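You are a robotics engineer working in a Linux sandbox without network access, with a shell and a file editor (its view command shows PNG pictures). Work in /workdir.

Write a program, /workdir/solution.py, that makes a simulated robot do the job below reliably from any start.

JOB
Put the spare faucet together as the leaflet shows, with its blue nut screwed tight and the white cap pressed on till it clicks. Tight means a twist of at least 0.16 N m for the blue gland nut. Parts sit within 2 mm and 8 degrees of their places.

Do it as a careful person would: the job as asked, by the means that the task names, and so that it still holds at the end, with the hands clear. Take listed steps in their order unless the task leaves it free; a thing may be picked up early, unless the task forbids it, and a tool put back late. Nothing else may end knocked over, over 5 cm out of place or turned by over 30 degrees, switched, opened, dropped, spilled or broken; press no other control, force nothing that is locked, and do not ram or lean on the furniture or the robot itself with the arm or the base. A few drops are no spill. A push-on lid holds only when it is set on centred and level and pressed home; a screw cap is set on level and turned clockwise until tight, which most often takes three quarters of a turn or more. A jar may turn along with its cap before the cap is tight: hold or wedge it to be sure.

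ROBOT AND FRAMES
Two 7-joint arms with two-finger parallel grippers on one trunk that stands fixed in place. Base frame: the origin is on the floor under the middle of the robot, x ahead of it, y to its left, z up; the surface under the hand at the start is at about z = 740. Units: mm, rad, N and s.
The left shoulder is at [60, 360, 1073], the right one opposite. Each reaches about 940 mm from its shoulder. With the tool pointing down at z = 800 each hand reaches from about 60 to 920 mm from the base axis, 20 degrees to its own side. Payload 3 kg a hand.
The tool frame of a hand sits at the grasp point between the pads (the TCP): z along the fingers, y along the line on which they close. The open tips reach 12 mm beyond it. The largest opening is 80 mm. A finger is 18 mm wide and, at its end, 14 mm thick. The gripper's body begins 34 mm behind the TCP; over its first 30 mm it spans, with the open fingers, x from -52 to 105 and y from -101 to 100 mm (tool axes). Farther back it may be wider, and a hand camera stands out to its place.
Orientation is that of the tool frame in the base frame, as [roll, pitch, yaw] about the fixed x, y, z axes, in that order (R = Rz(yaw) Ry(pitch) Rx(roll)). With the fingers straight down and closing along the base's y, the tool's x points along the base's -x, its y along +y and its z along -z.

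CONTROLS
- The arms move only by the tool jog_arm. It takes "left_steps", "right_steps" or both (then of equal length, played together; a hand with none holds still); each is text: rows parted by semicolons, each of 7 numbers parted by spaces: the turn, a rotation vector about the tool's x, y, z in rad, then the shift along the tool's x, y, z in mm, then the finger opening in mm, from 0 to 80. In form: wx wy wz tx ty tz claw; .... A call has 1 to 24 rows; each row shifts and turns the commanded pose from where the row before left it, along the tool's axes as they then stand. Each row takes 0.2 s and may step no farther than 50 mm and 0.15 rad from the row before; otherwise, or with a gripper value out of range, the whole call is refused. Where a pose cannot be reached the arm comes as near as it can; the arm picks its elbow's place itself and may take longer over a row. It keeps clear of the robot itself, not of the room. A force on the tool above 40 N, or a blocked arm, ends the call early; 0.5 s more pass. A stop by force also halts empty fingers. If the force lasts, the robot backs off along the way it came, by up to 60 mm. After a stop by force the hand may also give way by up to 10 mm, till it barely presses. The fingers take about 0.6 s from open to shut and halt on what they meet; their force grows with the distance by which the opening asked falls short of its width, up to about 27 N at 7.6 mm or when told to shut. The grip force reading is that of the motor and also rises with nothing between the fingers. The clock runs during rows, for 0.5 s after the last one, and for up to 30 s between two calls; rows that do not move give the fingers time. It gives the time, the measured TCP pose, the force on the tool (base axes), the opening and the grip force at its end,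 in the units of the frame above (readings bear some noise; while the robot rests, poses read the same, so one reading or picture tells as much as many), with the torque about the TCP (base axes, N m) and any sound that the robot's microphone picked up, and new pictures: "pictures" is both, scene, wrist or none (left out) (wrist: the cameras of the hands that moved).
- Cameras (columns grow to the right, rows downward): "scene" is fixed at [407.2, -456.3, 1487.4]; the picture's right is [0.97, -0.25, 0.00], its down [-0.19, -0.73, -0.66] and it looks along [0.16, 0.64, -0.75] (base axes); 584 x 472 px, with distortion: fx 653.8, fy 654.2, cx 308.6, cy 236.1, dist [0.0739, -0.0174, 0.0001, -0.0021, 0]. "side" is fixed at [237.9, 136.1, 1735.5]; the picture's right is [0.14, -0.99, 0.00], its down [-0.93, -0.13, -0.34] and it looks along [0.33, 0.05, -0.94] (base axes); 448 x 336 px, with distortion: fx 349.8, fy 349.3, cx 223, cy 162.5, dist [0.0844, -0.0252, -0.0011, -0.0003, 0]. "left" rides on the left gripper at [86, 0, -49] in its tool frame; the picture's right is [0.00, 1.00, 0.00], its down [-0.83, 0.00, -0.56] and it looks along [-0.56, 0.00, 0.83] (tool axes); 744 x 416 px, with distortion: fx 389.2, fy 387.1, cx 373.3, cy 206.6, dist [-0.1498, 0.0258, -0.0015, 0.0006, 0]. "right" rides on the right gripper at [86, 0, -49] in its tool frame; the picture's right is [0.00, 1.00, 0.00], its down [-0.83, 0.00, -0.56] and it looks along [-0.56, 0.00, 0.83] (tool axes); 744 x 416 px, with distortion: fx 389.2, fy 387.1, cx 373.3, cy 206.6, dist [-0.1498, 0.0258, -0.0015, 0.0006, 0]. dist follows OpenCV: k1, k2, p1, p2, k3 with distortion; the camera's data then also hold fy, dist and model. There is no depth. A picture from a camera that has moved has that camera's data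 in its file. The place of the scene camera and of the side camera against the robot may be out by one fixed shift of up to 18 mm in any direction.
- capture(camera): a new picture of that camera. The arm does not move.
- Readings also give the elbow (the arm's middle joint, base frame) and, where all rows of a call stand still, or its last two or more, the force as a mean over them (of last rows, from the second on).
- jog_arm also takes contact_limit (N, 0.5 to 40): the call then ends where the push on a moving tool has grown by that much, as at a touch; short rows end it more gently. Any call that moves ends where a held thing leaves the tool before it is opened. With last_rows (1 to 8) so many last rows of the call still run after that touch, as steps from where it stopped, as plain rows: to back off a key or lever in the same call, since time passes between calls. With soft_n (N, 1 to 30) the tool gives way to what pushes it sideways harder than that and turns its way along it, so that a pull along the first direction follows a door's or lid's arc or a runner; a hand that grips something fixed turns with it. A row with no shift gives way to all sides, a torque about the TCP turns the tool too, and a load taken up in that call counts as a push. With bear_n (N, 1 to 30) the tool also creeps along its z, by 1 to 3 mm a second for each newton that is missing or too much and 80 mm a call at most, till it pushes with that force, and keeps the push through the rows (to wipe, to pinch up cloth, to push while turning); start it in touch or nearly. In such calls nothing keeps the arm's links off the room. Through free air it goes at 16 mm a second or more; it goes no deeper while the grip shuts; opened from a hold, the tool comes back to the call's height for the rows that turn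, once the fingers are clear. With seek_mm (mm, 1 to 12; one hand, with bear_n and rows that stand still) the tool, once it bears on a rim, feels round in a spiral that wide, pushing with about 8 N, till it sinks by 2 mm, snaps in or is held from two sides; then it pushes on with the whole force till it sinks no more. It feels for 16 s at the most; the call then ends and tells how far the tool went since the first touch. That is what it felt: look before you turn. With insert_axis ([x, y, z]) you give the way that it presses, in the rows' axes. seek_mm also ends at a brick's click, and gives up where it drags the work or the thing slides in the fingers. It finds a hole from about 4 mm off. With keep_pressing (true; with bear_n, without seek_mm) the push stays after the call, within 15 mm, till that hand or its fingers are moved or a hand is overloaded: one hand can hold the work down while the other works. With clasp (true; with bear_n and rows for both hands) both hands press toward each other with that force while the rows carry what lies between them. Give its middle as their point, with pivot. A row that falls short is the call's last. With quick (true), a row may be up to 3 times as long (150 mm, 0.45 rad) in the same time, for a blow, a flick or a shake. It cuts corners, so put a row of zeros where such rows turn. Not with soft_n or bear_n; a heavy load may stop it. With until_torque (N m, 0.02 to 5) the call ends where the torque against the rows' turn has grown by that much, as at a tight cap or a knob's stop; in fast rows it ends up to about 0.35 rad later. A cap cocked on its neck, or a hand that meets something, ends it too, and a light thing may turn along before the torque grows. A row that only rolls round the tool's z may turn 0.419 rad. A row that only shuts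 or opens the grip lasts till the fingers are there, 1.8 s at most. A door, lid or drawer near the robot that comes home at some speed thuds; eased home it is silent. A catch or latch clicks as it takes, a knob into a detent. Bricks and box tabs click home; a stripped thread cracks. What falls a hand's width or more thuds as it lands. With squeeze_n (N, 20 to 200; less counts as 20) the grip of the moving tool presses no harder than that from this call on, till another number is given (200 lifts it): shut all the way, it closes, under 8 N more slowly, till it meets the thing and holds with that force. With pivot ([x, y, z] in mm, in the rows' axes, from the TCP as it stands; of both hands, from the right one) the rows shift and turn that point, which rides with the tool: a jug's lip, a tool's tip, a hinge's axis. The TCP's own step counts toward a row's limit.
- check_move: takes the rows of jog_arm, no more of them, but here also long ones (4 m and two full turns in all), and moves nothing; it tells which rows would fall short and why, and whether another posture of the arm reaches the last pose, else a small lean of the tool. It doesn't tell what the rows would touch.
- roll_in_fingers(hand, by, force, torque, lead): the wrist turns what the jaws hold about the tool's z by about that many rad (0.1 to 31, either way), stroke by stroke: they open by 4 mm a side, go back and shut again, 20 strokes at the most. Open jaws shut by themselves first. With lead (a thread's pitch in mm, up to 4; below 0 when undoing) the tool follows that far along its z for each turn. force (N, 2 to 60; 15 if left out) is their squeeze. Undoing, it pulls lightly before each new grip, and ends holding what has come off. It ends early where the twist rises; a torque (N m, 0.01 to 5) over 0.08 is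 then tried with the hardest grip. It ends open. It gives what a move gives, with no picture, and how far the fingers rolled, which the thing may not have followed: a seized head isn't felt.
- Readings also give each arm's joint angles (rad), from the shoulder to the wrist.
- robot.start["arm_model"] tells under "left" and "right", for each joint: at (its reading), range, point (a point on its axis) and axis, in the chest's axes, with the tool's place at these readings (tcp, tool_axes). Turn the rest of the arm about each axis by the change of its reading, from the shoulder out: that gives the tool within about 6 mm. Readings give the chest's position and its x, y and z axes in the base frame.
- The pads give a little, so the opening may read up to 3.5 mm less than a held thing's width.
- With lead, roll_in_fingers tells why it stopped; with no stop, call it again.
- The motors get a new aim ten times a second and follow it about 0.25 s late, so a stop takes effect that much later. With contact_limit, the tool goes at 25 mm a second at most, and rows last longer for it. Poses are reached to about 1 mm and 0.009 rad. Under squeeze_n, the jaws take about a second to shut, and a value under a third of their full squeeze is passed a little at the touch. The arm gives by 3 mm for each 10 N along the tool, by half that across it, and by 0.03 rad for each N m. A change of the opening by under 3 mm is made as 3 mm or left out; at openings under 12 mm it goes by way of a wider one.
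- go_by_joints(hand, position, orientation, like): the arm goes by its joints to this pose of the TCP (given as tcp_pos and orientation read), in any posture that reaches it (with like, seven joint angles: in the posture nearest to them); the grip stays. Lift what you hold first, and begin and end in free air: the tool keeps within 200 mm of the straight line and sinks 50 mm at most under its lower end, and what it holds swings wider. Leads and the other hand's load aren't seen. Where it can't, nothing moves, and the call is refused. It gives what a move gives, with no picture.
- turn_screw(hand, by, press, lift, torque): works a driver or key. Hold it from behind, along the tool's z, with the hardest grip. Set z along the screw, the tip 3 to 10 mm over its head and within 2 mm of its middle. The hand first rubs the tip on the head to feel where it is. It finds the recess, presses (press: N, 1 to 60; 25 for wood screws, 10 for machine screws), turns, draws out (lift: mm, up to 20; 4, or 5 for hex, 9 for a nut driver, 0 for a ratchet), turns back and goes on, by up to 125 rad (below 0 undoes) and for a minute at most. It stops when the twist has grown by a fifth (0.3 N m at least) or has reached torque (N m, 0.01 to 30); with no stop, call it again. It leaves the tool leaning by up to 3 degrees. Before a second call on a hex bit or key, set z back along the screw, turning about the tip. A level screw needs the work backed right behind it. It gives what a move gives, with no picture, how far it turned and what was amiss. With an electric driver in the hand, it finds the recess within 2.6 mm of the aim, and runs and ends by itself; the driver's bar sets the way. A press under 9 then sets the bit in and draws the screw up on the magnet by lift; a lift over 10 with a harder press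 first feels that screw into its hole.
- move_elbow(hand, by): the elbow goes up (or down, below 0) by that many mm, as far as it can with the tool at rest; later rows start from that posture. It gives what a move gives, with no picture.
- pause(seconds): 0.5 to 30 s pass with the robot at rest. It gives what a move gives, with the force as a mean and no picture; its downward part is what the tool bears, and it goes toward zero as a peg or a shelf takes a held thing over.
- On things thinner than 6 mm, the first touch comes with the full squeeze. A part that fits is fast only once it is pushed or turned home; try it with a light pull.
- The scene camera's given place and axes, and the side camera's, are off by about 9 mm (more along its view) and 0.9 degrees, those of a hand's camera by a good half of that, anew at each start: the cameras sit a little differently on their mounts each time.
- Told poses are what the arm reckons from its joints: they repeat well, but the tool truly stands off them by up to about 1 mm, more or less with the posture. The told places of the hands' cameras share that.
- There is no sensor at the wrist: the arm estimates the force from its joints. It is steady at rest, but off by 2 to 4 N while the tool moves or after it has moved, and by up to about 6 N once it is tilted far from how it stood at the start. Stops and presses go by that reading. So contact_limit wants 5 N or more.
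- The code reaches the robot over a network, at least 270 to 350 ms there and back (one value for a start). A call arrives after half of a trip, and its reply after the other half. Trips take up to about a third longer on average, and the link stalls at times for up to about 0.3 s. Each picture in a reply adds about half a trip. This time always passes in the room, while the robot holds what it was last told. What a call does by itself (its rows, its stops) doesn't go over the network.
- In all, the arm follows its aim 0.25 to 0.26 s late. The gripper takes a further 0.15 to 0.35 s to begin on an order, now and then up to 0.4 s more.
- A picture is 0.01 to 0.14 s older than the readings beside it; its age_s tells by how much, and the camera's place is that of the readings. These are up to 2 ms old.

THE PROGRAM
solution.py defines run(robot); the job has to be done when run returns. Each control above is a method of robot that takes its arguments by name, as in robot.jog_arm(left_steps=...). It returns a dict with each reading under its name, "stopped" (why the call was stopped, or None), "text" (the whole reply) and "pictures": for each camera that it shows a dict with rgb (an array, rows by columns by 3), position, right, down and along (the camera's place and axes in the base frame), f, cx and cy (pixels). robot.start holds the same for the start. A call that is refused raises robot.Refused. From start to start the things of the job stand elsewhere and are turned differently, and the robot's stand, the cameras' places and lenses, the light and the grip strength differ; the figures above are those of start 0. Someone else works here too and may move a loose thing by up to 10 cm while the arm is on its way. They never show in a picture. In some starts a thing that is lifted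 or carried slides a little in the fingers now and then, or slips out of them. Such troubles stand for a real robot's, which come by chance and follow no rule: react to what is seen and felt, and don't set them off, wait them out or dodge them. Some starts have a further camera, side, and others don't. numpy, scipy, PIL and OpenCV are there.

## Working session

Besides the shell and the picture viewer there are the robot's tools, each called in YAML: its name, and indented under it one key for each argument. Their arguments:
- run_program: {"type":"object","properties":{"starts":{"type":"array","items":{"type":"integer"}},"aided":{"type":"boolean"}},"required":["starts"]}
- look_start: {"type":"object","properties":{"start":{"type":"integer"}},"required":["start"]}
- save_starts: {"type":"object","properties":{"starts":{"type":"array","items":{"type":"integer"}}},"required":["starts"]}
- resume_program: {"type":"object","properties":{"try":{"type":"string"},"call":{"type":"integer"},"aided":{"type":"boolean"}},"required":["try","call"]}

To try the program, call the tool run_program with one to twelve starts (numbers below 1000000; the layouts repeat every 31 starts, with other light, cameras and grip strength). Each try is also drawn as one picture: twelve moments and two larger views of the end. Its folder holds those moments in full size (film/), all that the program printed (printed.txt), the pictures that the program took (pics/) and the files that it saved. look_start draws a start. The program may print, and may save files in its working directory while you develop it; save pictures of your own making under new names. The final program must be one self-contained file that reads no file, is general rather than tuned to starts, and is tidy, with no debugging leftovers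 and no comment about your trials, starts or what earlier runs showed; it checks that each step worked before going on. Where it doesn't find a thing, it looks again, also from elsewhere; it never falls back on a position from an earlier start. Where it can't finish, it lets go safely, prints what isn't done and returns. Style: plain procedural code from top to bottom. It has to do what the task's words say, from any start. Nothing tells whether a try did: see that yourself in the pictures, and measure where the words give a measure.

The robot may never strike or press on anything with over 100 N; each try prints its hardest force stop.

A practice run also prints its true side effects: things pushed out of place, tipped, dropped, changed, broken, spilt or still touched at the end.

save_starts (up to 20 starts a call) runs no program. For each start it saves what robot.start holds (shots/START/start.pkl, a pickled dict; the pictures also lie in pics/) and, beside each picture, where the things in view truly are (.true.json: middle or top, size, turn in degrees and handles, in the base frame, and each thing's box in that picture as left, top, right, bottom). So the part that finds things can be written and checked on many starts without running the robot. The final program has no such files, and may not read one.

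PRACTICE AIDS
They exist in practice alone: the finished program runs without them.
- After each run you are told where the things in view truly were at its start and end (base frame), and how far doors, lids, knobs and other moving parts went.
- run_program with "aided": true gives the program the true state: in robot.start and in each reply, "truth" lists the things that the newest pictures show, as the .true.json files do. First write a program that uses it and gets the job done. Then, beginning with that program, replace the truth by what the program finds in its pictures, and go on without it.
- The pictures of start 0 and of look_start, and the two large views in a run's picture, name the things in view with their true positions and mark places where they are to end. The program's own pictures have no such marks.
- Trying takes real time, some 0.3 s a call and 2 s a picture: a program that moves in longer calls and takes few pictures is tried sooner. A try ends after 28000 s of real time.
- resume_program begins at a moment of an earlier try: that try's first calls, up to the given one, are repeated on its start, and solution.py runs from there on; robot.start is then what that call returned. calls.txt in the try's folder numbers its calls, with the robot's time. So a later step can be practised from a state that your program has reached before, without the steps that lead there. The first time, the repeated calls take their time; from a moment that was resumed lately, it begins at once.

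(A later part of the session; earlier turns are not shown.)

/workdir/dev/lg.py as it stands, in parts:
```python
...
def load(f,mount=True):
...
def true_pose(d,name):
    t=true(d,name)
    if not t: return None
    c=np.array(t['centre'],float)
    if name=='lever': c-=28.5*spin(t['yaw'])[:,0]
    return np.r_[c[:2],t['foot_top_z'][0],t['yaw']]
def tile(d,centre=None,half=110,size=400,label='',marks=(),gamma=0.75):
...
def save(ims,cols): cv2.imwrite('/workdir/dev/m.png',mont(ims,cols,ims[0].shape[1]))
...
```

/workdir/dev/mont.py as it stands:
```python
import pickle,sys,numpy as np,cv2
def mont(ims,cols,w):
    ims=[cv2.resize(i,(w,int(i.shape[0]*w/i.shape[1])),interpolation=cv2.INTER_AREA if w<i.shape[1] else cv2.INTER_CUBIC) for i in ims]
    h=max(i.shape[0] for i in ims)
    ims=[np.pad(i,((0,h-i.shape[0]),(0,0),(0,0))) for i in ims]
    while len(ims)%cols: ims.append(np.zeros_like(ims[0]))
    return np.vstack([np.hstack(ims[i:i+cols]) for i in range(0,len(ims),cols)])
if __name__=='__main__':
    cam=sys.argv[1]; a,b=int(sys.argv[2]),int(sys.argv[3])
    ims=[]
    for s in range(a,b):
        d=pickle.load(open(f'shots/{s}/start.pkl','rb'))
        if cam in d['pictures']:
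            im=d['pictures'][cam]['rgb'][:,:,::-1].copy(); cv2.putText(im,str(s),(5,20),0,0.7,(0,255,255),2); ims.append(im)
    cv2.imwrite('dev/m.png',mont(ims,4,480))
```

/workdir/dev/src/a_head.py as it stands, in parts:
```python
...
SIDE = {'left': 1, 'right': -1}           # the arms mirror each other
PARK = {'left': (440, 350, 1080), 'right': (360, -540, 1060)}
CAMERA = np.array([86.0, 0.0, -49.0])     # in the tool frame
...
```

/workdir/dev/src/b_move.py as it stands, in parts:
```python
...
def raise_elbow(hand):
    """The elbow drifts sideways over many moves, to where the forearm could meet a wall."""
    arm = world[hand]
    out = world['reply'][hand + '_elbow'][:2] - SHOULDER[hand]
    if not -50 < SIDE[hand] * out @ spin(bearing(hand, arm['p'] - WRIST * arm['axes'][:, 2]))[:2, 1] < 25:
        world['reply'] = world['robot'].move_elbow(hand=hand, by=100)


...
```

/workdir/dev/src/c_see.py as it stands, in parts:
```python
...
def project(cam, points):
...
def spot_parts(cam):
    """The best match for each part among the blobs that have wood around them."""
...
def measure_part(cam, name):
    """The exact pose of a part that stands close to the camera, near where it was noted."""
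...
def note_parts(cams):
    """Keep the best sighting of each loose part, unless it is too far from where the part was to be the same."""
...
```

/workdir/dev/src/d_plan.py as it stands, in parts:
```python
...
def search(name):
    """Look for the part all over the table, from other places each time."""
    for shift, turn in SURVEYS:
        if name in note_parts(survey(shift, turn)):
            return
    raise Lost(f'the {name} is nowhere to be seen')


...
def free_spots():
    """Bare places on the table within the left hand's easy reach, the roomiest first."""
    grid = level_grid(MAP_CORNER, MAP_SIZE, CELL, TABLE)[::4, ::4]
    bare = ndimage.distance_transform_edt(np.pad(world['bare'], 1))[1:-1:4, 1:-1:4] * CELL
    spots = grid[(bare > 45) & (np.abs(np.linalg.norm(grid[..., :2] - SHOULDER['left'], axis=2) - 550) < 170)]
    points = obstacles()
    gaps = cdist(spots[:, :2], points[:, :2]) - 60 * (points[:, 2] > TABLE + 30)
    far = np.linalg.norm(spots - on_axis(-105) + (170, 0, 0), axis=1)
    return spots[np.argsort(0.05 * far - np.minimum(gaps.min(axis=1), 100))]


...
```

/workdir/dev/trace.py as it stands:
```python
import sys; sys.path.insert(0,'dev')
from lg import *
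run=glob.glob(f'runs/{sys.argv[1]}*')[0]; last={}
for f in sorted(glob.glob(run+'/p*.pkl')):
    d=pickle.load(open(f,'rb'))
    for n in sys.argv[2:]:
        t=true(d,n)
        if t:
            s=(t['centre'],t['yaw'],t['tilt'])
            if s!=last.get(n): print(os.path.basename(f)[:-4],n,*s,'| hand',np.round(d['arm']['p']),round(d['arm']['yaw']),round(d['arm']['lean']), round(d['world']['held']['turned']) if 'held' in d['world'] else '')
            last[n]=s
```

run_program:
  starts: [161,157,160,29]
  aided: true

```text
start 161: the program ran to its end; ended at 1043 s after 625 calls; force stops 0; side effects: none; picture: runs/033_start161/film.png
truly, at the start (base frame, mm): steel strainer cup middle [561.0, -28.0, 746.0], turned 37.0 degrees; black seat ring middle [648.0, 299.0, 745.0], turned 174.0 degrees; white valve disc middle [600.0, 97.0, 745.0], turned -95.0 degrees; brass spindle middle [678.0, -119.0, 766.0], turned -39.0 degrees; red packing ring middle [713.0, 417.0, 745.0], turned -69.0 degrees; blue faucet lever middle [773.0, -7.0, 746.0], turned 6.0 degrees; blue gland nut middle [586.0, -191.0, 748.0], turned 122.0 degrees; white lever cap middle [505.0, 112.0, 746.0], turned 156.0 degrees; fan wheel middle [570.0, -460.0, 761.0], turned -90.0 degrees
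truly, at the end (base frame, mm): steel strainer cup middle [670.0, 70.0, 800.0], turned 116.0 degrees; black seat ring middle [670.0, 70.0, 811.0], turned 179.0 degrees; white valve disc middle [670.0, 70.0, 822.0], turned -91.0 degrees; brass spindle middle [670.0, 70.0, 854.0], turned 0.0 degrees; red packing ring middle [670.0, 70.0, 841.0], turned -74.0 degrees; blue faucet lever middle [642.0, 70.0, 867.0], turned -180.0 degrees; blue gland nut middle [670.0, 70.0, 844.0], turned 177.0 degrees; white lever cap middle [670.0, 70.0, 880.0], turned -167.0 degrees; fan wheel middle [570.0, -460.0, 761.0], turned -90.0 degrees
  calibrated left 7 (np.float64(0.42), array([ 0.4, -3.3, -2.8]), array([669.8,  70.2, 845. ,   0. ]))
spout 180.0 20
prepared [669.84  70.25 845.  ] [ 0.4 -3.3 -2.8] lean 0.0 missing []
  plan strainer l -80 0   560 -27 0 
strainer short -0.2
  seen strainer 0.88 -0.85 [-0.69  0.12 -0.2 ]
  plan seat ring l -10 0   648 299 0 
seat ring short 0.4
  seen seat ring 1.0 -1.85 [-1.81 -0.04  0.26]
  plan disc l 90 -49 relay -49 w26.5 r4 601 96 0 
  out [ 6. 10.  0.]
  plan disc l -130 0   410 40 -222 
  plan disc l -130 0   410 40 -47 
disc short 1.0
  seen disc 1.0 -0.23 [-0.07 -0.08  0.26]
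  plan spindle l -40 0   677 -118 0 
spindle short -0.1
  seen spindle 1.0 -0.9 [-0.87  0.2  -1.09]
  spindle high -1.2
  square 0 7.2
  plan packing ring l 10 0   713 418 0 
   look False 0.0 [716.8 417.3 740.    0. ]
  plan packing ring l 0 0   786 385 0 
packing ring short -0.4
  seen packing ring 1.0 -0.84 [-0.84  0.78  0.14]
  plan nut l -50 0   586 -190 0 
nut short 0.5
  seen nut 1.0 0.01 [-0.78 -0.64  1.28]
  nut 1085 2
  plan lever r 137 -12 relay -12 w14 r8 745 -10 6 
   look True 0.65 [742.  -12.  740.    6.9]
   look True 0.73 [741.1  -6.  740.    6.5]
   look False 0.0 [739.6 -10.  740.    6.2]
   look False 0.0 [739.6 -13.5 740.    6.2]
  calibrated right 5 (np.float64(0.61), array([1.9, 2.2, 9. ]), array([744.3,  -8.8, 740. ,   6.2]))
   look False 0.48 [746.1  -9.5 740.    6.2]
   look False 0.51 [746.1  -9.6 740.    6.2]
lever: the fingers did not shut on it
  plan lever r 142 -12 relay -12 w14 r11 743 -2 343 
   look True 0.71 [743.1  -2.5 740.  343. ]
   look False 0.44 [ 7.429e+02 -6.000e-01  7.400e+02  3.429e+02]
   look True 0.73 [742.8  -2.3 740.  343. ]
   look False 0.46 [746.3  -1.7 740.  343. ]
  plan lever l -17 9 relay 9 w14 r7 742 -2 343 
   look True 0.66 [741.5  -2.1 740.  342.7]
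   look True 0.63 [741.7  -1.9 740.  343.2]
  plan lever l 0 0   410 40 180 
lever short 0.4
lever -180.0 16.3
lever -180.0 16.3
  plan cap l -30 0   504 113 0 
cap short 1.1
   ~heard snap 1019.8
  seen cap 1.0 1.35 [ 0.53 -0.16  0.31]
lever -180.0 16.3
END 31 elbow (423, 788.6) q7 2.505 cpu 39 pics 97 todo []

start 157: the program ran to its end; ended at 1078 s after 648 calls; force stops 0; side effects: none; picture: runs/033_start157/film.png
truly, at the start (base frame, mm): steel strainer cup middle [643.0, 420.0, 746.0], turned 145.0 degrees; black seat ring middle [573.0, 287.0, 745.0], turned -80.0 degrees; white valve disc middle [704.0, 445.0, 745.0], turned -44.0 degrees; brass spindle middle [640.0, 163.0, 766.0], turned 53.0 degrees; red packing ring middle [641.0, 80.0, 745.0], turned -175.0 degrees; blue faucet lever middle [702.0, 22.0, 746.0], turned -12.0 degrees; blue gland nut middle [531.0, -85.0, 748.0], turned -169.0 degrees; white lever cap middle [716.0, 361.0, 746.0], turned 145.0 degrees; fan wheel middle [620.0, -410.0, 761.0], turned -90.0 degrees
truly, at the end (base frame, mm): steel strainer cup middle [720.0, 120.0, 800.0], turned 136.0 degrees; black seat ring middle [720.0, 120.0, 811.0], turned -67.0 degrees; white valve disc middle [720.0, 120.0, 822.0], turned -90.0 degrees; brass spindle middle [720.0, 120.0, 854.0], turned 179.0 degrees; red packing ring middle [720.0, 120.0, 841.0], turned -85.0 degrees; blue faucet lever middle [692.0, 121.0, 867.0], turned 179.0 degrees; blue gland nut middle [720.0, 120.0, 844.0], turned -124.0 degrees; white lever cap middle [720.0, 120.0, 880.0], turned 145.0 degrees; fan wheel middle [620.0, -410.0, 761.0], turned -90.0 degrees
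  calibrated left 7 (np.float64(0.62), array([ 2.3, -1.2,  2.3]), array([720.5, 120.4, 845. ,   0. ]))
spout 180.0 20
prepared [720.5  120.42 845.  ] [ 2.3 -1.2  2.3] lean 0.0 missing []
  plan strainer l 10 0   642 420 0 
strainer short 0.1
  seen strainer 0.92 -0.82 [-0.77  0.07 -0.11]
  plan seat ring l -10 0   574 288 0 
   ~slid seat ring take 20 [ 0.7  0.2 -2.1] tilt 1 yaw -79
seat ring short 0.3
  seen seat ring 1.0 -1.59 [-1.53 -0.08  0.27]
  plan disc l 90 0   705 446 0 
disc short 1.4
  seen disc 1.0 -0.12 [-0.06 -0.12  0.28]
  plan spindle l -80 24 relay 24 w11  641 163 0 
  plan spindle l -30 0   470 140 92 
  plan spindle l -30 0   420 157 0 
spindle short -0.4
  seen spindle 1.0 -0.82 [-0.81  0.17 -0.93]
  spindle high -1.2
  square 0 7.5
  plan packing ring l -90 -34 relay -34 w26.5 r9 643 79 0 
  plan packing ring l -30 0   470 140 62 
packing ring short -1.2
  seen packing ring 1.0 -0.68 [-0.77  0.68  0.16]
  plan nut l -40 0   532 -84 0 
nut short 0.4
  seen nut 1.0 0.0 [ 0.48 -0.64  1.13]
  nut 1093 2
  plan lever r 120 9 relay 9 w14 r8 675 29 349 
   look True 0.7 [675.2  32.5 740.  348.3]
   look True 0.64 [669.9  30.  740.  348.1]
   look True 0.63 [680.7  28.3 740.  345.6]
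   look True 0.69 [674.5  26.8 740.  349.9]
  calibrated right 7 (np.float64(0.64), array([-5.5, -0. , -8.2]), array([674.8,  26.9, 740. , 348.3]))
   look True 0.62 [675.5  26.2 740.  348.9]
lever: the fingers did not shut on it
  plan lever l 78 9 relay 9 w14  678 63 307 
   look True 0.66 [678.5  62.2 740.  306.3]
   look True 0.66 [678.4  62.8 740.  306.3]
lever: the fingers did not shut on it
  plan lever r 81 0 relay 0.0 w14  678 69 283 
lever: the fingers did not shut on it
  plan lever l 67 0 relay 0.0 w14  679 72 268 
  plan lever l 69 0 relay 0.0 w14  679 72 271 
   look True 0.65 [679.2  72.8 740.  269.9]
lever: the fingers did not shut on it
  plan lever r 79 0 relay 0.0 w14  679 72 259 
   look True 0.72 [678.9  70.5 740.  258.7]
   look True 0.62 [679.3  71.  740.  260.1]
  plan lever l 0 0   470 140 180 
   look True 0.74 [ 471.7  141.1  740.  -177.9]
lever short 0.7
lever 179.0 16.3
lever 179.0 16.3
  plan cap l 0 0   715 361 0 
cap short 0.6
   ~heard snap 1058.2
  seen cap 1.0 0.05 [ 0.49 -0.16  0.38]
lever 179.0 16.3
END 34 elbow (441, 937.5) q7 2.063 cpu 36 pics 95 todo []

start 160: the program ran to its end; ended at 652 s after 442 calls; force stops 0; side effects: none; picture: runs/033_start160/film.png
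truly, at the start (base frame, mm): steel strainer cup middle [823.0, 243.0, 746.0], turned -134.0 degrees; black seat ring middle [812.0, -145.0, 745.0], turned 96.0 degrees; white valve disc middle [653.0, -18.0, 745.0], turned 54.0 degrees; brass spindle middle [731.0, 195.0, 766.0], turned -15.0 degrees; red packing ring middle [594.0, 194.0, 745.0], turned -19.0 degrees; blue faucet lever middle [503.0, -67.0, 746.0], turned -109.0 degrees; blue gland nut middle [626.0, 74.0, 748.0], turned -63.0 degrees; white lever cap middle [736.0, -61.0, 746.0], turned -2.0 degrees; fan wheel middle [620.0, -460.0, 761.0], turned -90.0 degrees
truly, at the end (base frame, mm): steel strainer cup middle [720.0, 71.0, 800.0], turned -120.0 degrees; black seat ring middle [720.0, 69.0, 811.0], turned 121.0 degrees; white valve disc middle [720.0, 70.0, 822.0], turned -91.0 degrees; brass spindle middle [720.0, 70.0, 854.0], turned -1.0 degrees; red packing ring middle [720.0, 71.0, 841.0], turned 15.0 degrees; blue faucet lever middle [503.0, -67.0, 746.0], turned -109.0 degrees; blue gland nut middle [626.0, 74.0, 748.0], turned -63.0 degrees; white lever cap middle [736.0, -61.0, 746.0], turned -2.0 degrees; fan wheel middle [620.0, -460.0, 761.0], turned -90.0 degrees
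  calibrated left 7 (np.float64(0.42), array([-1.2,  0.8,  3.1]), array([720. ,  70.4, 845. ,   0. ]))
spout 179.5 21
prepared [719.95  70.42 845.  ] [-1.2  0.8  3.1] lean 0.0 missing ['seat ring', 'nut']
  plan strainer l -10 0   822 243 0 
strainer short 0.2
  seen strainer 0.81 -0.86 [-0.8   0.08 -0.11]
  plan seat ring r 20 0 relay 0.0 w26.5  812 -144 0 
   ~stop 161.4 stopped in row 16 (left hand): the arm was blocked (forearm on something outside); the commanded pose is now the measured one [443.6, 315.5, 1075.6] 43.7
seat ring: stopped in row 16 (left hand): the arm was blocked (forearm on something outside); the commanded pose is now the measured one
  plan seat ring r -10 0 relay 0.0 w26.5  811 -144 0 
  calibrated right 7 (np.float64(0.24), array([ -5.6,  -2. , -15. ]), array([ 812.1, -144.2,  740. ,    0. ]))
   ~heard thud 311.6
   ~stop 311.6 stopped in row 4 (right hand): the held thing left the tool; the commanded pose is now the measured one [440.0, 350.1, 1080.2] 43.7
seat ring: stopped in row 4 (right hand): the held thing left the tool; the commanded pose is now the measured one
  plan seat ring l -30 0   499 120 0 
   ~slid seat ring take 50 [-0.7  0.2 -2.1] tilt 178 yaw 88
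   ~slid seat ring put_on 51 [-0.1 -0.2 -2.1] tilt 178 yaw 88
seat ring short 1.3
  seen seat ring 1.0 -1.81 [-1.73 -0.04  0.24]
  plan disc l 70 0   652 -17 0 
  plan disc l 70 0 relay 0.0 w26.5  653 -17 54 
  plan disc l 40 0   470 100 -48 
disc short 0.3
  seen disc 1.0 -0.21 [-0.11 -0.09  0.26]
  plan spindle l -40 0   729 196 0 
  plan spindle l -40 0   730 195 0 
spindle short -0.3
  seen spindle 1.0 -0.9 [-0.88  0.22 -1.17]
  spindle high -1.6
  square 0 7.5
  plan packing ring l -20 0   596 195 0 
packing ring short -0.9
  seen packing ring 1.0 -0.68 [-0.83  0.77  0.12]
Not done: nut, lever, cap (the nut is nowhere to be seen)
END 11 elbow (432, 161.4) q7 1.655 cpu 20 pics 82 todo ['nut', 'lever', 'cap']

start 29: the program ran to its end; ended at 1270 s after 850 calls; force stops 0; side effects: none; picture: runs/033_start29/film.png
truly, at the start (base frame, mm): steel strainer cup middle [566.0, 145.0, 746.0], turned -88.0 degrees; black seat ring middle [628.0, 97.0, 745.0], turned 6.0 degrees; white valve disc middle [620.0, 192.0, 745.0], turned -105.0 degrees; brass spindle middle [656.0, 7.0, 766.0], turned -48.0 degrees; red packing ring middle [489.0, 262.0, 745.0], turned -171.0 degrees; blue faucet lever middle [717.0, -91.0, 746.0], turned 13.0 degrees; blue gland nut middle [782.0, 209.0, 748.0], turned -83.0 degrees; white lever cap middle [524.0, 94.0, 746.0], turned -93.0 degrees
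truly, at the end (base frame, mm): steel strainer cup middle [720.0, 70.0, 800.0], turned -80.0 degrees; black seat ring middle [719.0, 70.0, 811.0], turned 61.0 degrees; white valve disc middle [720.0, 70.0, 822.0], turned -90.0 degrees; brass spindle middle [720.0, 70.0, 854.0], turned -89.0 degrees; red packing ring middle [720.0, 70.0, 841.0], turned -162.0 degrees; blue faucet lever middle [692.0, 69.0, 867.0], turned -179.0 degrees; blue gland nut middle [720.0, 70.0, 844.0], turned -81.0 degrees; white lever cap middle [720.0, 70.0, 880.0], turned -64.0 degrees; fan wheel middle [620.0, -460.0, 761.0], turned -90.0 degrees
 -95 14 
  plan lever l -167 0   689 -97 13 
   look True 0.42 [695.9 -95.2 740.   13.7]
  plan lever l -166 0   696 -95 14 
   look True 0.74 [689.3 -97.4 740.   14. ]
  plan lever l -166 0   689 -97 14 
   look True 0.35 [696.  -96.4 740.   13.5]
  plan lever l -166 0   690 -97 14 
   look False 0.71 [689.1 -97.6 740.   14.1]
  plan lever l -166 0   689 -98 14 
   look True 0.43 [695.7 -95.2 740.   13.8]
  plan lever l -166 0   696 -95 14 
  plan lever l -166 0   689 -97 14 
   look True 0.37 [696.  -96.5 740.   13.5]
  plan lever l -167 0   696 -96 13 
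  plan lever l -167 0   689 -97 13 
   look True 0.38 [696.  -96.5 740.   13.5]
lever: it was not seen clearly
  plan lever l -167 0   691 -96 13 
   look True 0.74 [689.  -97.7 740.   14.2]
  plan lever l -166 0   689 -98 14 
   look True 0.36 [696.  -96.4 740.   13.4]
  plan lever l -167 0   696 -96 13 
  plan lever l -166 0   689 -98 14 
   look True 0.36 [696.1 -96.5 740.   13.5]
  plan lever l -167 0   696 -96 13 
  plan lever l -166 0   689 -97 14 
   look True 0.35 [696.  -96.3 740.   13.4]
  plan lever l -167 0   690 -97 13 
   look False 0.71 [689.3 -97.7 740.   13. ]
  plan lever l -167 0   689 -98 13 
   look True 0.37 [695.9 -96.4 740.   13.4]
  plan lever l -167 0   696 -96 13 
  plan lever l -166 0   689 -97 14 
   look True 0.42 [695.6 -95.3 740.   13.7]
  plan lever l -166 0   696 -95 14 
  plan lever l -166 0   689 -97 14 
   look True 0.39 [695.7 -95.3 740.   13.9]
lever: it was not seen clearly
  plan lever l -167 0   691 -96 13 
   look True 0.73 [689.2 -97.5 740.   12.9]
  plan lever l -167 0   689 -98 13 
   look True 0.43 [696.1 -95.1 740.   13.7]
  plan lever l -166 0   696 -95 14 
   look True 0.75 [689.  -97.4 740.   12.9]
  plan lever l -167 0   689 -97 13 
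   look True 0.36 [695.8 -96.3 740.   13.4]
  plan lever l -167 0   696 -96 13 
  plan lever l -167 0   690 -97 13 
lever short -0.2
lever -179.0 16.3
lever -179.0 16.3
  plan cap l -30 0   523 96 0 
   ~slid cap take 170 [-2.5 -0.1  0. ] tilt 0 yaw -93
   ~slid cap put_on 171 [-2.5 -0.2  0.5] tilt 0 yaw -94
cap short 1.4
   ~heard snap 1256.3
  seen cap 1.0 1.49 [ 0.65 -0.18  0.35]
lever -179.0 16.3
   ~stop 1270.2 stopped in row 14 (left hand): the arm was blocked; the commanded pose is now the measured one [448.8, 338.6, 1076.3] 33.9
The hands could not be moved clear (stopped in row 14 (left hand): the arm was blocked; the commanded pose is now the measured one)
END 25 elbow (430, 1270.2) q7 2.196 cpu 44 pics 173 todo []
```

```bash
cd /workdir; grep -n -B7 -A4 "blocked" runs/033_start160/log.txt | cut -c1-170; echo; tail -5 runs/033_start29/log.txt | cut -c1-170; echo; for r in 033_start161 033_start157; do python - <<EOF
import re
L=open('runs/$r/log.txt').read().splitlines()
for l in L:
    m=re.search(r' l \[.* e\[\s*(-?\d+)\s+(-?\d+)\s+(\d+)',l)
    if m and int(m[2])>400: print(l[:150])
EOF
done
```

```text
79-101 145.3 move<travel<survey<search l [720.1, 223.5, 1042.0] y24.5 l-10.2 F[-0.2, 0.3, -0.8] Tz-0.08 o43.7 e[ 280  292 1305]   
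80-102 146.4 move<move_exactly<travel<survey l [720.1, 223.6, 1042.2] y24.5 l-10.0 F[-0.7, -0.2, -0.5] Tz-0.12 o43.7 e[ 279  292 1306]   
81-104 150.0 move<travel<survey<search l [663.0, -69.3, 1031.8] y9.4 l-3.7 F[-1.0, 0.9, 0.4] Tz0.08 o43.7 e[ 274  196 1257]   
82-105 151.0 move<move_exactly<travel<survey l [663.0, -69.0, 1031.8] y9.4 l-3.7 F[-0.4, 1.2, 0.8] Tz0.05 o43.7 e[ 274  196 1258]   
83-106 152.1 move<move_exactly<travel<survey l [662.0, -69.2, 1031.0] y9.4 l-3.7 F[0.5, 0.4, 1.6] Tz0.07 o43.7 e[ 273  196 1259]   
84-108 155.0 move<travel<survey<search l [503.2, -128.7, 1049.1] y-0.9 l-15.8 F[-0.2, -0.6, -0.1] Tz0.01 o43.7 e[ 214  199 1312]   
85-109 156.1 move<move_exactly<travel<survey l [503.5, -128.6, 1049.0] y-0.8 l-15.8 F[-0.2, -0.5, -0.2] Tz0.01 o43.7 e[ 215  199 1311]   
86:111 161.4 move<travel<park<travel l [443.6, 315.5, 1075.6] y-1.9 l-1.3 F[0.7, -0.3, 1.5] Tz0.12 o43.7 e[  -5  432 1385]   stopped in row 16 (left hand): the arm was bl
87-112 162.9 travel<survey<search<approach l [443.5, 315.9, 1076.2] y-1.7 l-1.2 F[1.0, 1.2, 0.0] Tz-0.01 o43.7 e[ -13  387 1390] {'hand': 'left', 'by': 100}  
88-113 164.6 move<travel<survey<search l [475.1, 332.5, 1051.2] y-2.3 l-17.9 F[-2.4, -2.1, -1.8] Tz-0.04 o43.7 e[  84  368 1399]   
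89-114 165.7 move<move_exactly<travel<survey l [475.1, 332.5, 1051.6] y-2.3 l-17.8 F[-2.0, -1.6, -0.9] Tz0.03 o43.7 e[  83  368 1399]   
90-115 166.7 move<move_exactly<travel<survey l [475.1, 332.5, 1051.6] y-2.3 l-17.8 F[-2.1, -1.7, -0.8] Tz0.0 o43.7 e[  83  368 1399]   

844 1262.2 move<move_exactly<travel<look_at_faucet l [745.6, 70.5, 927.8] y0.0 l-0.3 F[1.1, 0.2, 0.2] Tz-0.04 o33.9 e[ 307  227 1240]   
845 1263.2 move<move_exactly<travel<look_at_faucet l [746.0, 69.9, 936.3] y0.0 l-0.3 F[1.4, 0.8, 0.3] Tz-0.05 o33.9 e[ 306  228 1242]   
847 1265.0 move<travel<look_at_faucet<lever_error l [715.3, 69.4, 955.9] y0.0 l-0.2 F[0.1, -1.2, 0.9] Tz-0.09 o33.9 e[ 281  232 1276]   
848 1266.0 move<move_exactly<travel<look_at_faucet l [715.6, 69.6, 955.9] y0.0 l-0.3 F[0.1, -1.0, 1.1] Tz-0.08 o33.9 e[ 282  232 1276]   
850 1270.2 move<travel<park l [448.8, 338.6, 1076.3] y-1.4 l-0.0 F[0.1, -0.9, 0.4] Tz0.01 o33.9 e[  -9  430 1384]   stopped in row 14 (left hand): the arm was blocked; th

350 600.5 move<travel<park<travel l [439.1, 349.6, 1080.0] y-1.6 l0.2 F[0.4, -0.3, 0.2] Tz-0.1 o54.0 e[ -27  404 1385]   
351 601.6 travel<park<travel<calibrate l [439.5, 349.3, 1079.9] y-1.6 l0.2 F[0.5, -0.4, 0.1] Tz-0.09 o54.0 e[ -26  404 1385] {'hand': 'left', 'by': 10
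352 602.6 move<move_exactly<travel<park l [439.5, 349.3, 1079.9] y-1.6 l0.2 F[0.4, -0.4, 0.1] Tz-0.09 o54.0 e[ -26  404 1385]   
353 603.6 move<move_exactly<travel<park l [439.8, 350.2, 1079.9] y-1.5 l0.2 F[-0.1, -0.7, 0.4] Tz-0.15 o54.0 e[ -26  404 1385]   
406 696.4 travel<survey<search<approach l [439.8, 350.1, 1079.9] y-1.6 l0.2 F[-0.1, -0.4, -0.6] Tz-0.12 o54.0 e[ -26  403 1385] {'hand': 'left', 'by':
421 718.8 move<travel<park<travel l [439.5, 349.9, 1079.6] y-1.4 l-0.2 F[0.5, 0.4, -0.2] Tz-0.08 o54.0 e[ -24  415 1384]   
422 719.9 travel<park<travel<approach l [439.6, 349.6, 1079.5] y-1.5 l-0.2 F[0.6, 0.4, -0.2] Tz-0.08 o54.0 e[ -24  415 1384] {'hand': 'left', 'by': 10
423 721.0 move<move_exactly<travel<park l [439.6, 349.6, 1079.5] y-1.5 l-0.2 F[0.4, 0.5, -0.2] Tz-0.09 o54.0 e[ -24  415 1384]   
424 722.0 move<move_exactly<travel<park l [440.0, 350.2, 1080.5] y-1.5 l-0.2 F[0.6, 0.9, 0.2] Tz-0.05 o54.0 e[ -24  415 1384]   
450 768.7 travel<survey<search<approach l [439.8, 350.0, 1080.2] y-1.5 l-0.2 F[0.2, -0.5, 0.1] Tz0.01 o54.0 e[ -24  415 1384] {'hand': 'left', 'by': 1
463 788.6 move<travel<park<travel l [438.8, 349.7, 1079.6] y-1.6 l-0.1 F[1.1, -0.3, -0.2] Tz-0.02 o54.0 e[ -24  423 1382]   
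363 629.1 move<travel<park<travel l [437.9, 348.9, 1079.1] y-1.1 l0.1 F[0.2, -2.0, -0.8] Tz-0.12 o54.2 e[ -25  426 1381]   
483 824.4 move<travel<park<travel l [437.8, 349.9, 1079.9] y-1.1 l-0.0 F[1.9, -0.1, 0.2] Tz-0.01 o64.7 e[ -26  415 1383]   
484 825.6 travel<park<travel<approach l [438.0, 349.6, 1079.9] y-1.2 l-0.1 F[2.0, 0.2, 0.2] Tz0.0 o64.7 e[ -26  415 1383] {'hand': 'left', 'by': 100} 
485 826.6 move<move_exactly<travel<park l [438.0, 349.6, 1079.9] y-1.2 l-0.1 F[1.9, 0.0, 0.2] Tz-0.02 o64.7 e[ -26  415 1383]   
486 827.7 move<move_exactly<travel<park l [439.9, 350.4, 1080.0] y-1.2 l-0.1 F[1.5, 0.1, -0.1] Tz0.1 o64.7 e[ -24  415 1384]   
506 863.0 travel<survey<search<approach l [439.9, 350.4, 1079.9] y-1.2 l-0.1 F[1.2, -0.4, -0.3] Tz0.02 o64.7 e[ -24  414 1384] {'hand': 'left', 'by': 
556 937.5 move<travel<park<travel l [438.7, 350.3, 1079.3] y-1.3 l0.2 F[1.2, -0.2, -0.5] Tz0.08 o46.4 e[ -23  441 1378]   
557 938.9 travel<park<travel<approach l [438.8, 349.9, 1079.3] y-1.3 l0.2 F[0.8, -0.7, -1.0] Tz0.12 o46.4 e[ -26  411 1384] {'hand': 'left', 'by': 100
558 939.9 move<move_exactly<travel<park l [438.8, 350.0, 1079.4] y-1.3 l0.2 F[0.9, -0.5, -1.1] Tz0.11 o46.4 e[ -26  412 1384]   
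559 941.0 move<move_exactly<travel<park l [439.5, 350.0, 1079.5] y-1.3 l0.2 F[0.7, -0.2, -1.1] Tz0.12 o46.4 e[ -25  411 1384]   
586 990.4 travel<approach<take<fit l [439.4, 349.8, 1079.6] y-1.3 l0.2 F[1.4, 0.5, 0.1] Tz0.08 o46.4 e[ -25  411 1384] {'hand': 'left', 'by': 100}  
```

```bash
cd /workdir; sed -i "s/'left': (440, 350, 1080)/'left': (600, 370, 1020)/" dev/src/a_head.py; sed -i "s/axis=2) - 550) < 170/axis=2) - 590) < 130/" dev/src/d_plan.py; sed -i 's/\[:2, 1\] < 25:/[:2, 1] < 30:/' dev/src/b_move.py; grep -h "set_fingers<take" runs/033_start157/log.txt | tail -12 | cut -c1-130;  grep -h "set_fingers<take" runs/033_start161/log.txt | tail -4 | cut -c1-130; python dev/trace.py 033_start157 lever | tail -12;  python dev/trace.py 033_start161 lever | tail -7; ls runs/033_start157/p*lever* | xargs -n1 basename | tr '\n' ' '
```

```text
282 416.4 set_fingers<take<fit<persist l [532.3, -85.1, 758.8] y-39.8 l0.3 F[1.0, 0.0, -0.7] Tz0.14 o43.5 e[ 254  157 1240]   
425 728.5 set_fingers<take<fit<persist r [713.4, 17.3, 755.1] y120.8 l9.1 F[-5.2, -4.7, 2.2] Tz0.19 o17.4 e[ 357 -240 1137]   
426 731.0 set_fingers<take<fit<persist r [713.4, 17.5, 755.0] y120.9 l9.1 F[-2.1, -2.0, 0.5] Tz-0.17 o65.2 e[ 357 -240 1136]   
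462 789.6 set_fingers<take<fit<persist l [694.5, 27.9, 753.8] y79.1 l8.7 F[-17.9, -0.7, 2.0] Tz0.96 o29.9 e[ 314  181 1174]   
463 792.4 set_fingers<take<fit<persist l [691.5, 27.2, 753.7] y79.8 l8.5 F[0.4, 0.8, 1.5] Tz0.21 o64.7 e[ 313  181 1176]   
498 847.2 set_fingers<take<fit<persist r [683.1, 31.9, 753.6] y84.0 l-0.0 F[-11.8, -1.2, 4.4] Tz0.52 o18.6 e[ 332 -203 1164]   
499 849.4 set_fingers<take<fit<persist r [683.3, 31.9, 753.4] y84.0 l0.2 F[0.2, -0.8, -0.8] Tz-0.16 o46.7 e[ 332 -204 1165]   
534 903.0 set_fingers<take<fit<persist l [675.6, 34.3, 753.9] y69.7 l0.0 F[-11.5, 4.2, 3.0] Tz0.7 o20.0 e[ 303  180 1197]   
535 905.2 set_fingers<take<fit<persist l [675.9, 33.8, 753.8] y69.7 l-0.1 F[-0.1, 0.0, -0.1] Tz0.23 o46.4 e[ 303  180 1197]   
573 962.7 set_fingers<take<fit<persist r [672.5, 32.2, 754.2] y80.0 l0.4 F[-3.6, 0.0, 1.1] Tz0.09 o15.1 e[ 339 -223 1173]   
597 1005.8 set_fingers<take<fit<persist l [471.8, 141.3, 754.8] y1.1 l-0.0 F[-0.1, -0.7, 0.0] Tz0.23 o22.3 e[ 249  258 1319]   
625 1044.6 set_fingers<take<fit<persist l [715.2, 361.4, 756.8] y-0.4 l-0.3 F[1.3, -0.2, -0.1] Tz0.11 o16.8 e[ 343  343 1234]   
443 753.2 set_fingers<take<fit<persist r [788.5, -10.7, 756.1] y138.8 l-12.2 F[0.8, -1.5, -0.2] Tz-0.08 o65.0 e[ 352 -216 1050]   
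545 922.3 set_fingers<take<fit<persist l [779.6, -13.2, 755.5] y-16.5 l9.1 F[-0.4, -1.4, 1.0] Tz0.02 o14.9 e[ 350  210 1090]   
564 962.7 set_fingers<take<fit<persist l [409.6, 40.3, 755.1] y0.0 l-0.1 F[0.3, 0.7, 1.5] Tz0.1 o22.1 e[ 279  287 1304]   
597 1005.5 set_fingers<take<fit<persist l [503.6, 113.0, 756.9] y-29.8 l0.1 F[0.4, -0.1, 0.3] Tz0.1 o16.8 e[ 279  287 1304]   
p001_strainer_survey lever [702.0, 22.0, 746.0] -12.0 0 | hand [ 475.  332. 1051.] -3 -18 
p059_lever_survey lever [695.0, 39.0, 746.0] -53.0 0 | hand [ 475.  332. 1051.] -3 -18 
p065_lever_survey lever [684.0, 41.0, 746.0] -77.0 0 | hand [ 475.  332. 1051.] -3 -18 
p071_lever_survey lever [678.0, 43.0, 746.0] -91.0 0 | hand [ 475.  332. 1051.] -3 -18 
p077_lever_survey lever [673.0, 43.0, 746.0] -100.0 0 | hand [ 475.  332. 1051.] -3 -18 
p083_lever_take lever [674.0, 43.0, 746.0] -99.0 0 | hand [672.  32. 754.] 80 0 180
p084_lever_approach lever [443.0, 140.0, 746.0] -179.0 0 | hand [470. 140. 810.] 0 0 
p087_lever_put_on lever [691.0, 120.0, 898.0] -180.0 0 | hand [720. 120. 908.] 0 0 -180
p088_lever_look_at_faucet lever [692.0, 121.0, 866.0] 179.0 4 | hand [717. 120. 956.] 0 0 
p094_cap_look_at_faucet lever [692.0, 121.0, 867.0] 179.0 2 | hand [747. 120. 936.] 0 0 
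p067_lever_survey lever [769.0, -10.0, 746.0] -17.0 0 | hand [ 475.  332. 1051.] -3 -18 
p085_lever_take lever [769.0, -10.0, 746.0] -16.0 0 | hand [780. -14. 755.] -17 9 360
p086_lever_approach lever [382.0, 40.0, 746.0] -180.0 0 | hand [410.  40. 810.] 0 0 
p088_lever_take lever [381.0, 40.0, 746.0] -180.0 0 | hand [410.  41. 755.] 0 0 -180
p089_lever_put_on lever [641.0, 70.0, 899.0] -180.0 0 | hand [670.  70. 908.] 0 0 -180
p090_lever_look_at_faucet lever [642.0, 70.0, 866.0] -180.0 4 | hand [666.  70. 956.] 0 0 
p096_cap_look_at_faucet lever [642.0, 70.0, 867.0] -180.0 2 | hand [696.  70. 936.] 0 0 
p050_lever_calibrate.pkl p051_lever_calibrate.pkl p052_lever_calibrate.pkl p053_lever_calibrate.pkl p054_lever_calibrate.pkl p055_lever_calibrate.pkl p056_lever_calibrate.pkl p057_lever_approach.pkl p058_lever_approach.pkl p059_lever_survey.pkl p060_lever_survey.pkl p061_lever_survey.pkl p062_lever_survey.pkl p063_lever_approach.pkl p064_lever_approach.pkl p065_lever_survey.pkl p066_lever_survey.pkl p067_lever_survey.pkl p068_lever_survey.pkl p069_lever_approach.pkl p070_lever_approach.pkl p071_lever_survey.pkl p072_lever_survey.pkl p073_lever_survey.pkl p074_lever_survey.pkl p075_lever_approach.pkl p076_lever_approach.pkl p077_lever_survey.pkl p078_lever_survey.pkl p079_lever_survey.pkl p080_lever_survey.pkl p081_lever_approach.pkl p082_lever_approach.pkl p083_lever_take.pkl p084_lever_approach.pkl p085_lever_approach.pkl p086_lever_take.pkl p087_lever_put_on.pkl p088_lever_look_at_faucet.pkl p089_lever_look_at_faucet.pkl 
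```

```bash
cd /workdir; cat > /tmp/t.py <<'EOF'
import sys; sys.path.insert(0,'dev')
from lg import *
ims=[]
fs=sorted(glob.glob('runs/033_start29/p*lever_approach*'))[:3]+sorted(glob.glob('runs/033_start161/p*lever_approach*'))[:2]+sorted(glob.glob('runs/033_start157/p*lever_approach*'))[:1]
for f in fs:
    d=load(f); cam=d['cam']; t=true_pose(d,'lever'); sp=spot_parts(cam).get('lever')
    note_parts([cam]); s=measure_part(cam,'lever'); print(f[-35:],np.round(t,1) if t is not None else None,sp and (round(sp['score'],2),np.round(sp['pose'],1)),np.round(s['pose'],1),round(s['quality'],2))
    ims.append(tile(d,size=630,marks=[(s['edges'][0][s['edges'][2]>0],(0,0,255)),(project(cam,s['points']+s['pose'][:3]),(0,255,0))],gamma=0.5))
for f in sorted(glob.glob('runs/033_start160/p*nut_survey*'))[:6]:
    d=load(f); ims.append(tile(d,size=630))
save(ims,3)
EOF
python /tmp/t.py
```

```text
033_start29/p050_lever_approach.pkl [689.2 -97.4 740.   13. ] (np.float64(0.79), array([693.4, -96.4, 740. ,  13.6])) [689.2 -97.3 740.   14.1] 0.75
033_start29/p051_lever_approach.pkl [689.2 -97.4 740.   13. ] (np.float64(0.74), array([697.7, -95.4, 740. ,  13.6])) [695.9 -95.3 740.   13.7] 0.44
033_start29/p052_lever_approach.pkl [689.2 -97.4 740.   13. ] (np.float64(0.81), array([689.4, -97.6, 740. ,  13.7])) [689.4 -97.5 740.   13. ] 0.74
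33_start161/p059_lever_approach.pkl [744.7 -10.  740.    6. ] (np.float64(0.92), array([744.3,  -8.7, 740. ,   5.1])) [746.   -9.7 740.    6.1] 0.78
33_start161/p060_lever_approach.pkl [744.7 -10.  740.    6. ] None [746.1  -9.5 740.    6.2] 0.48
33_start157/p057_lever_approach.pkl [674.1  27.9 740.  -12. ] (np.float64(0.89), array([674.4,  29. , 740. , 346.6])) [675.6  26.8 740.  348.6] 0.78
```

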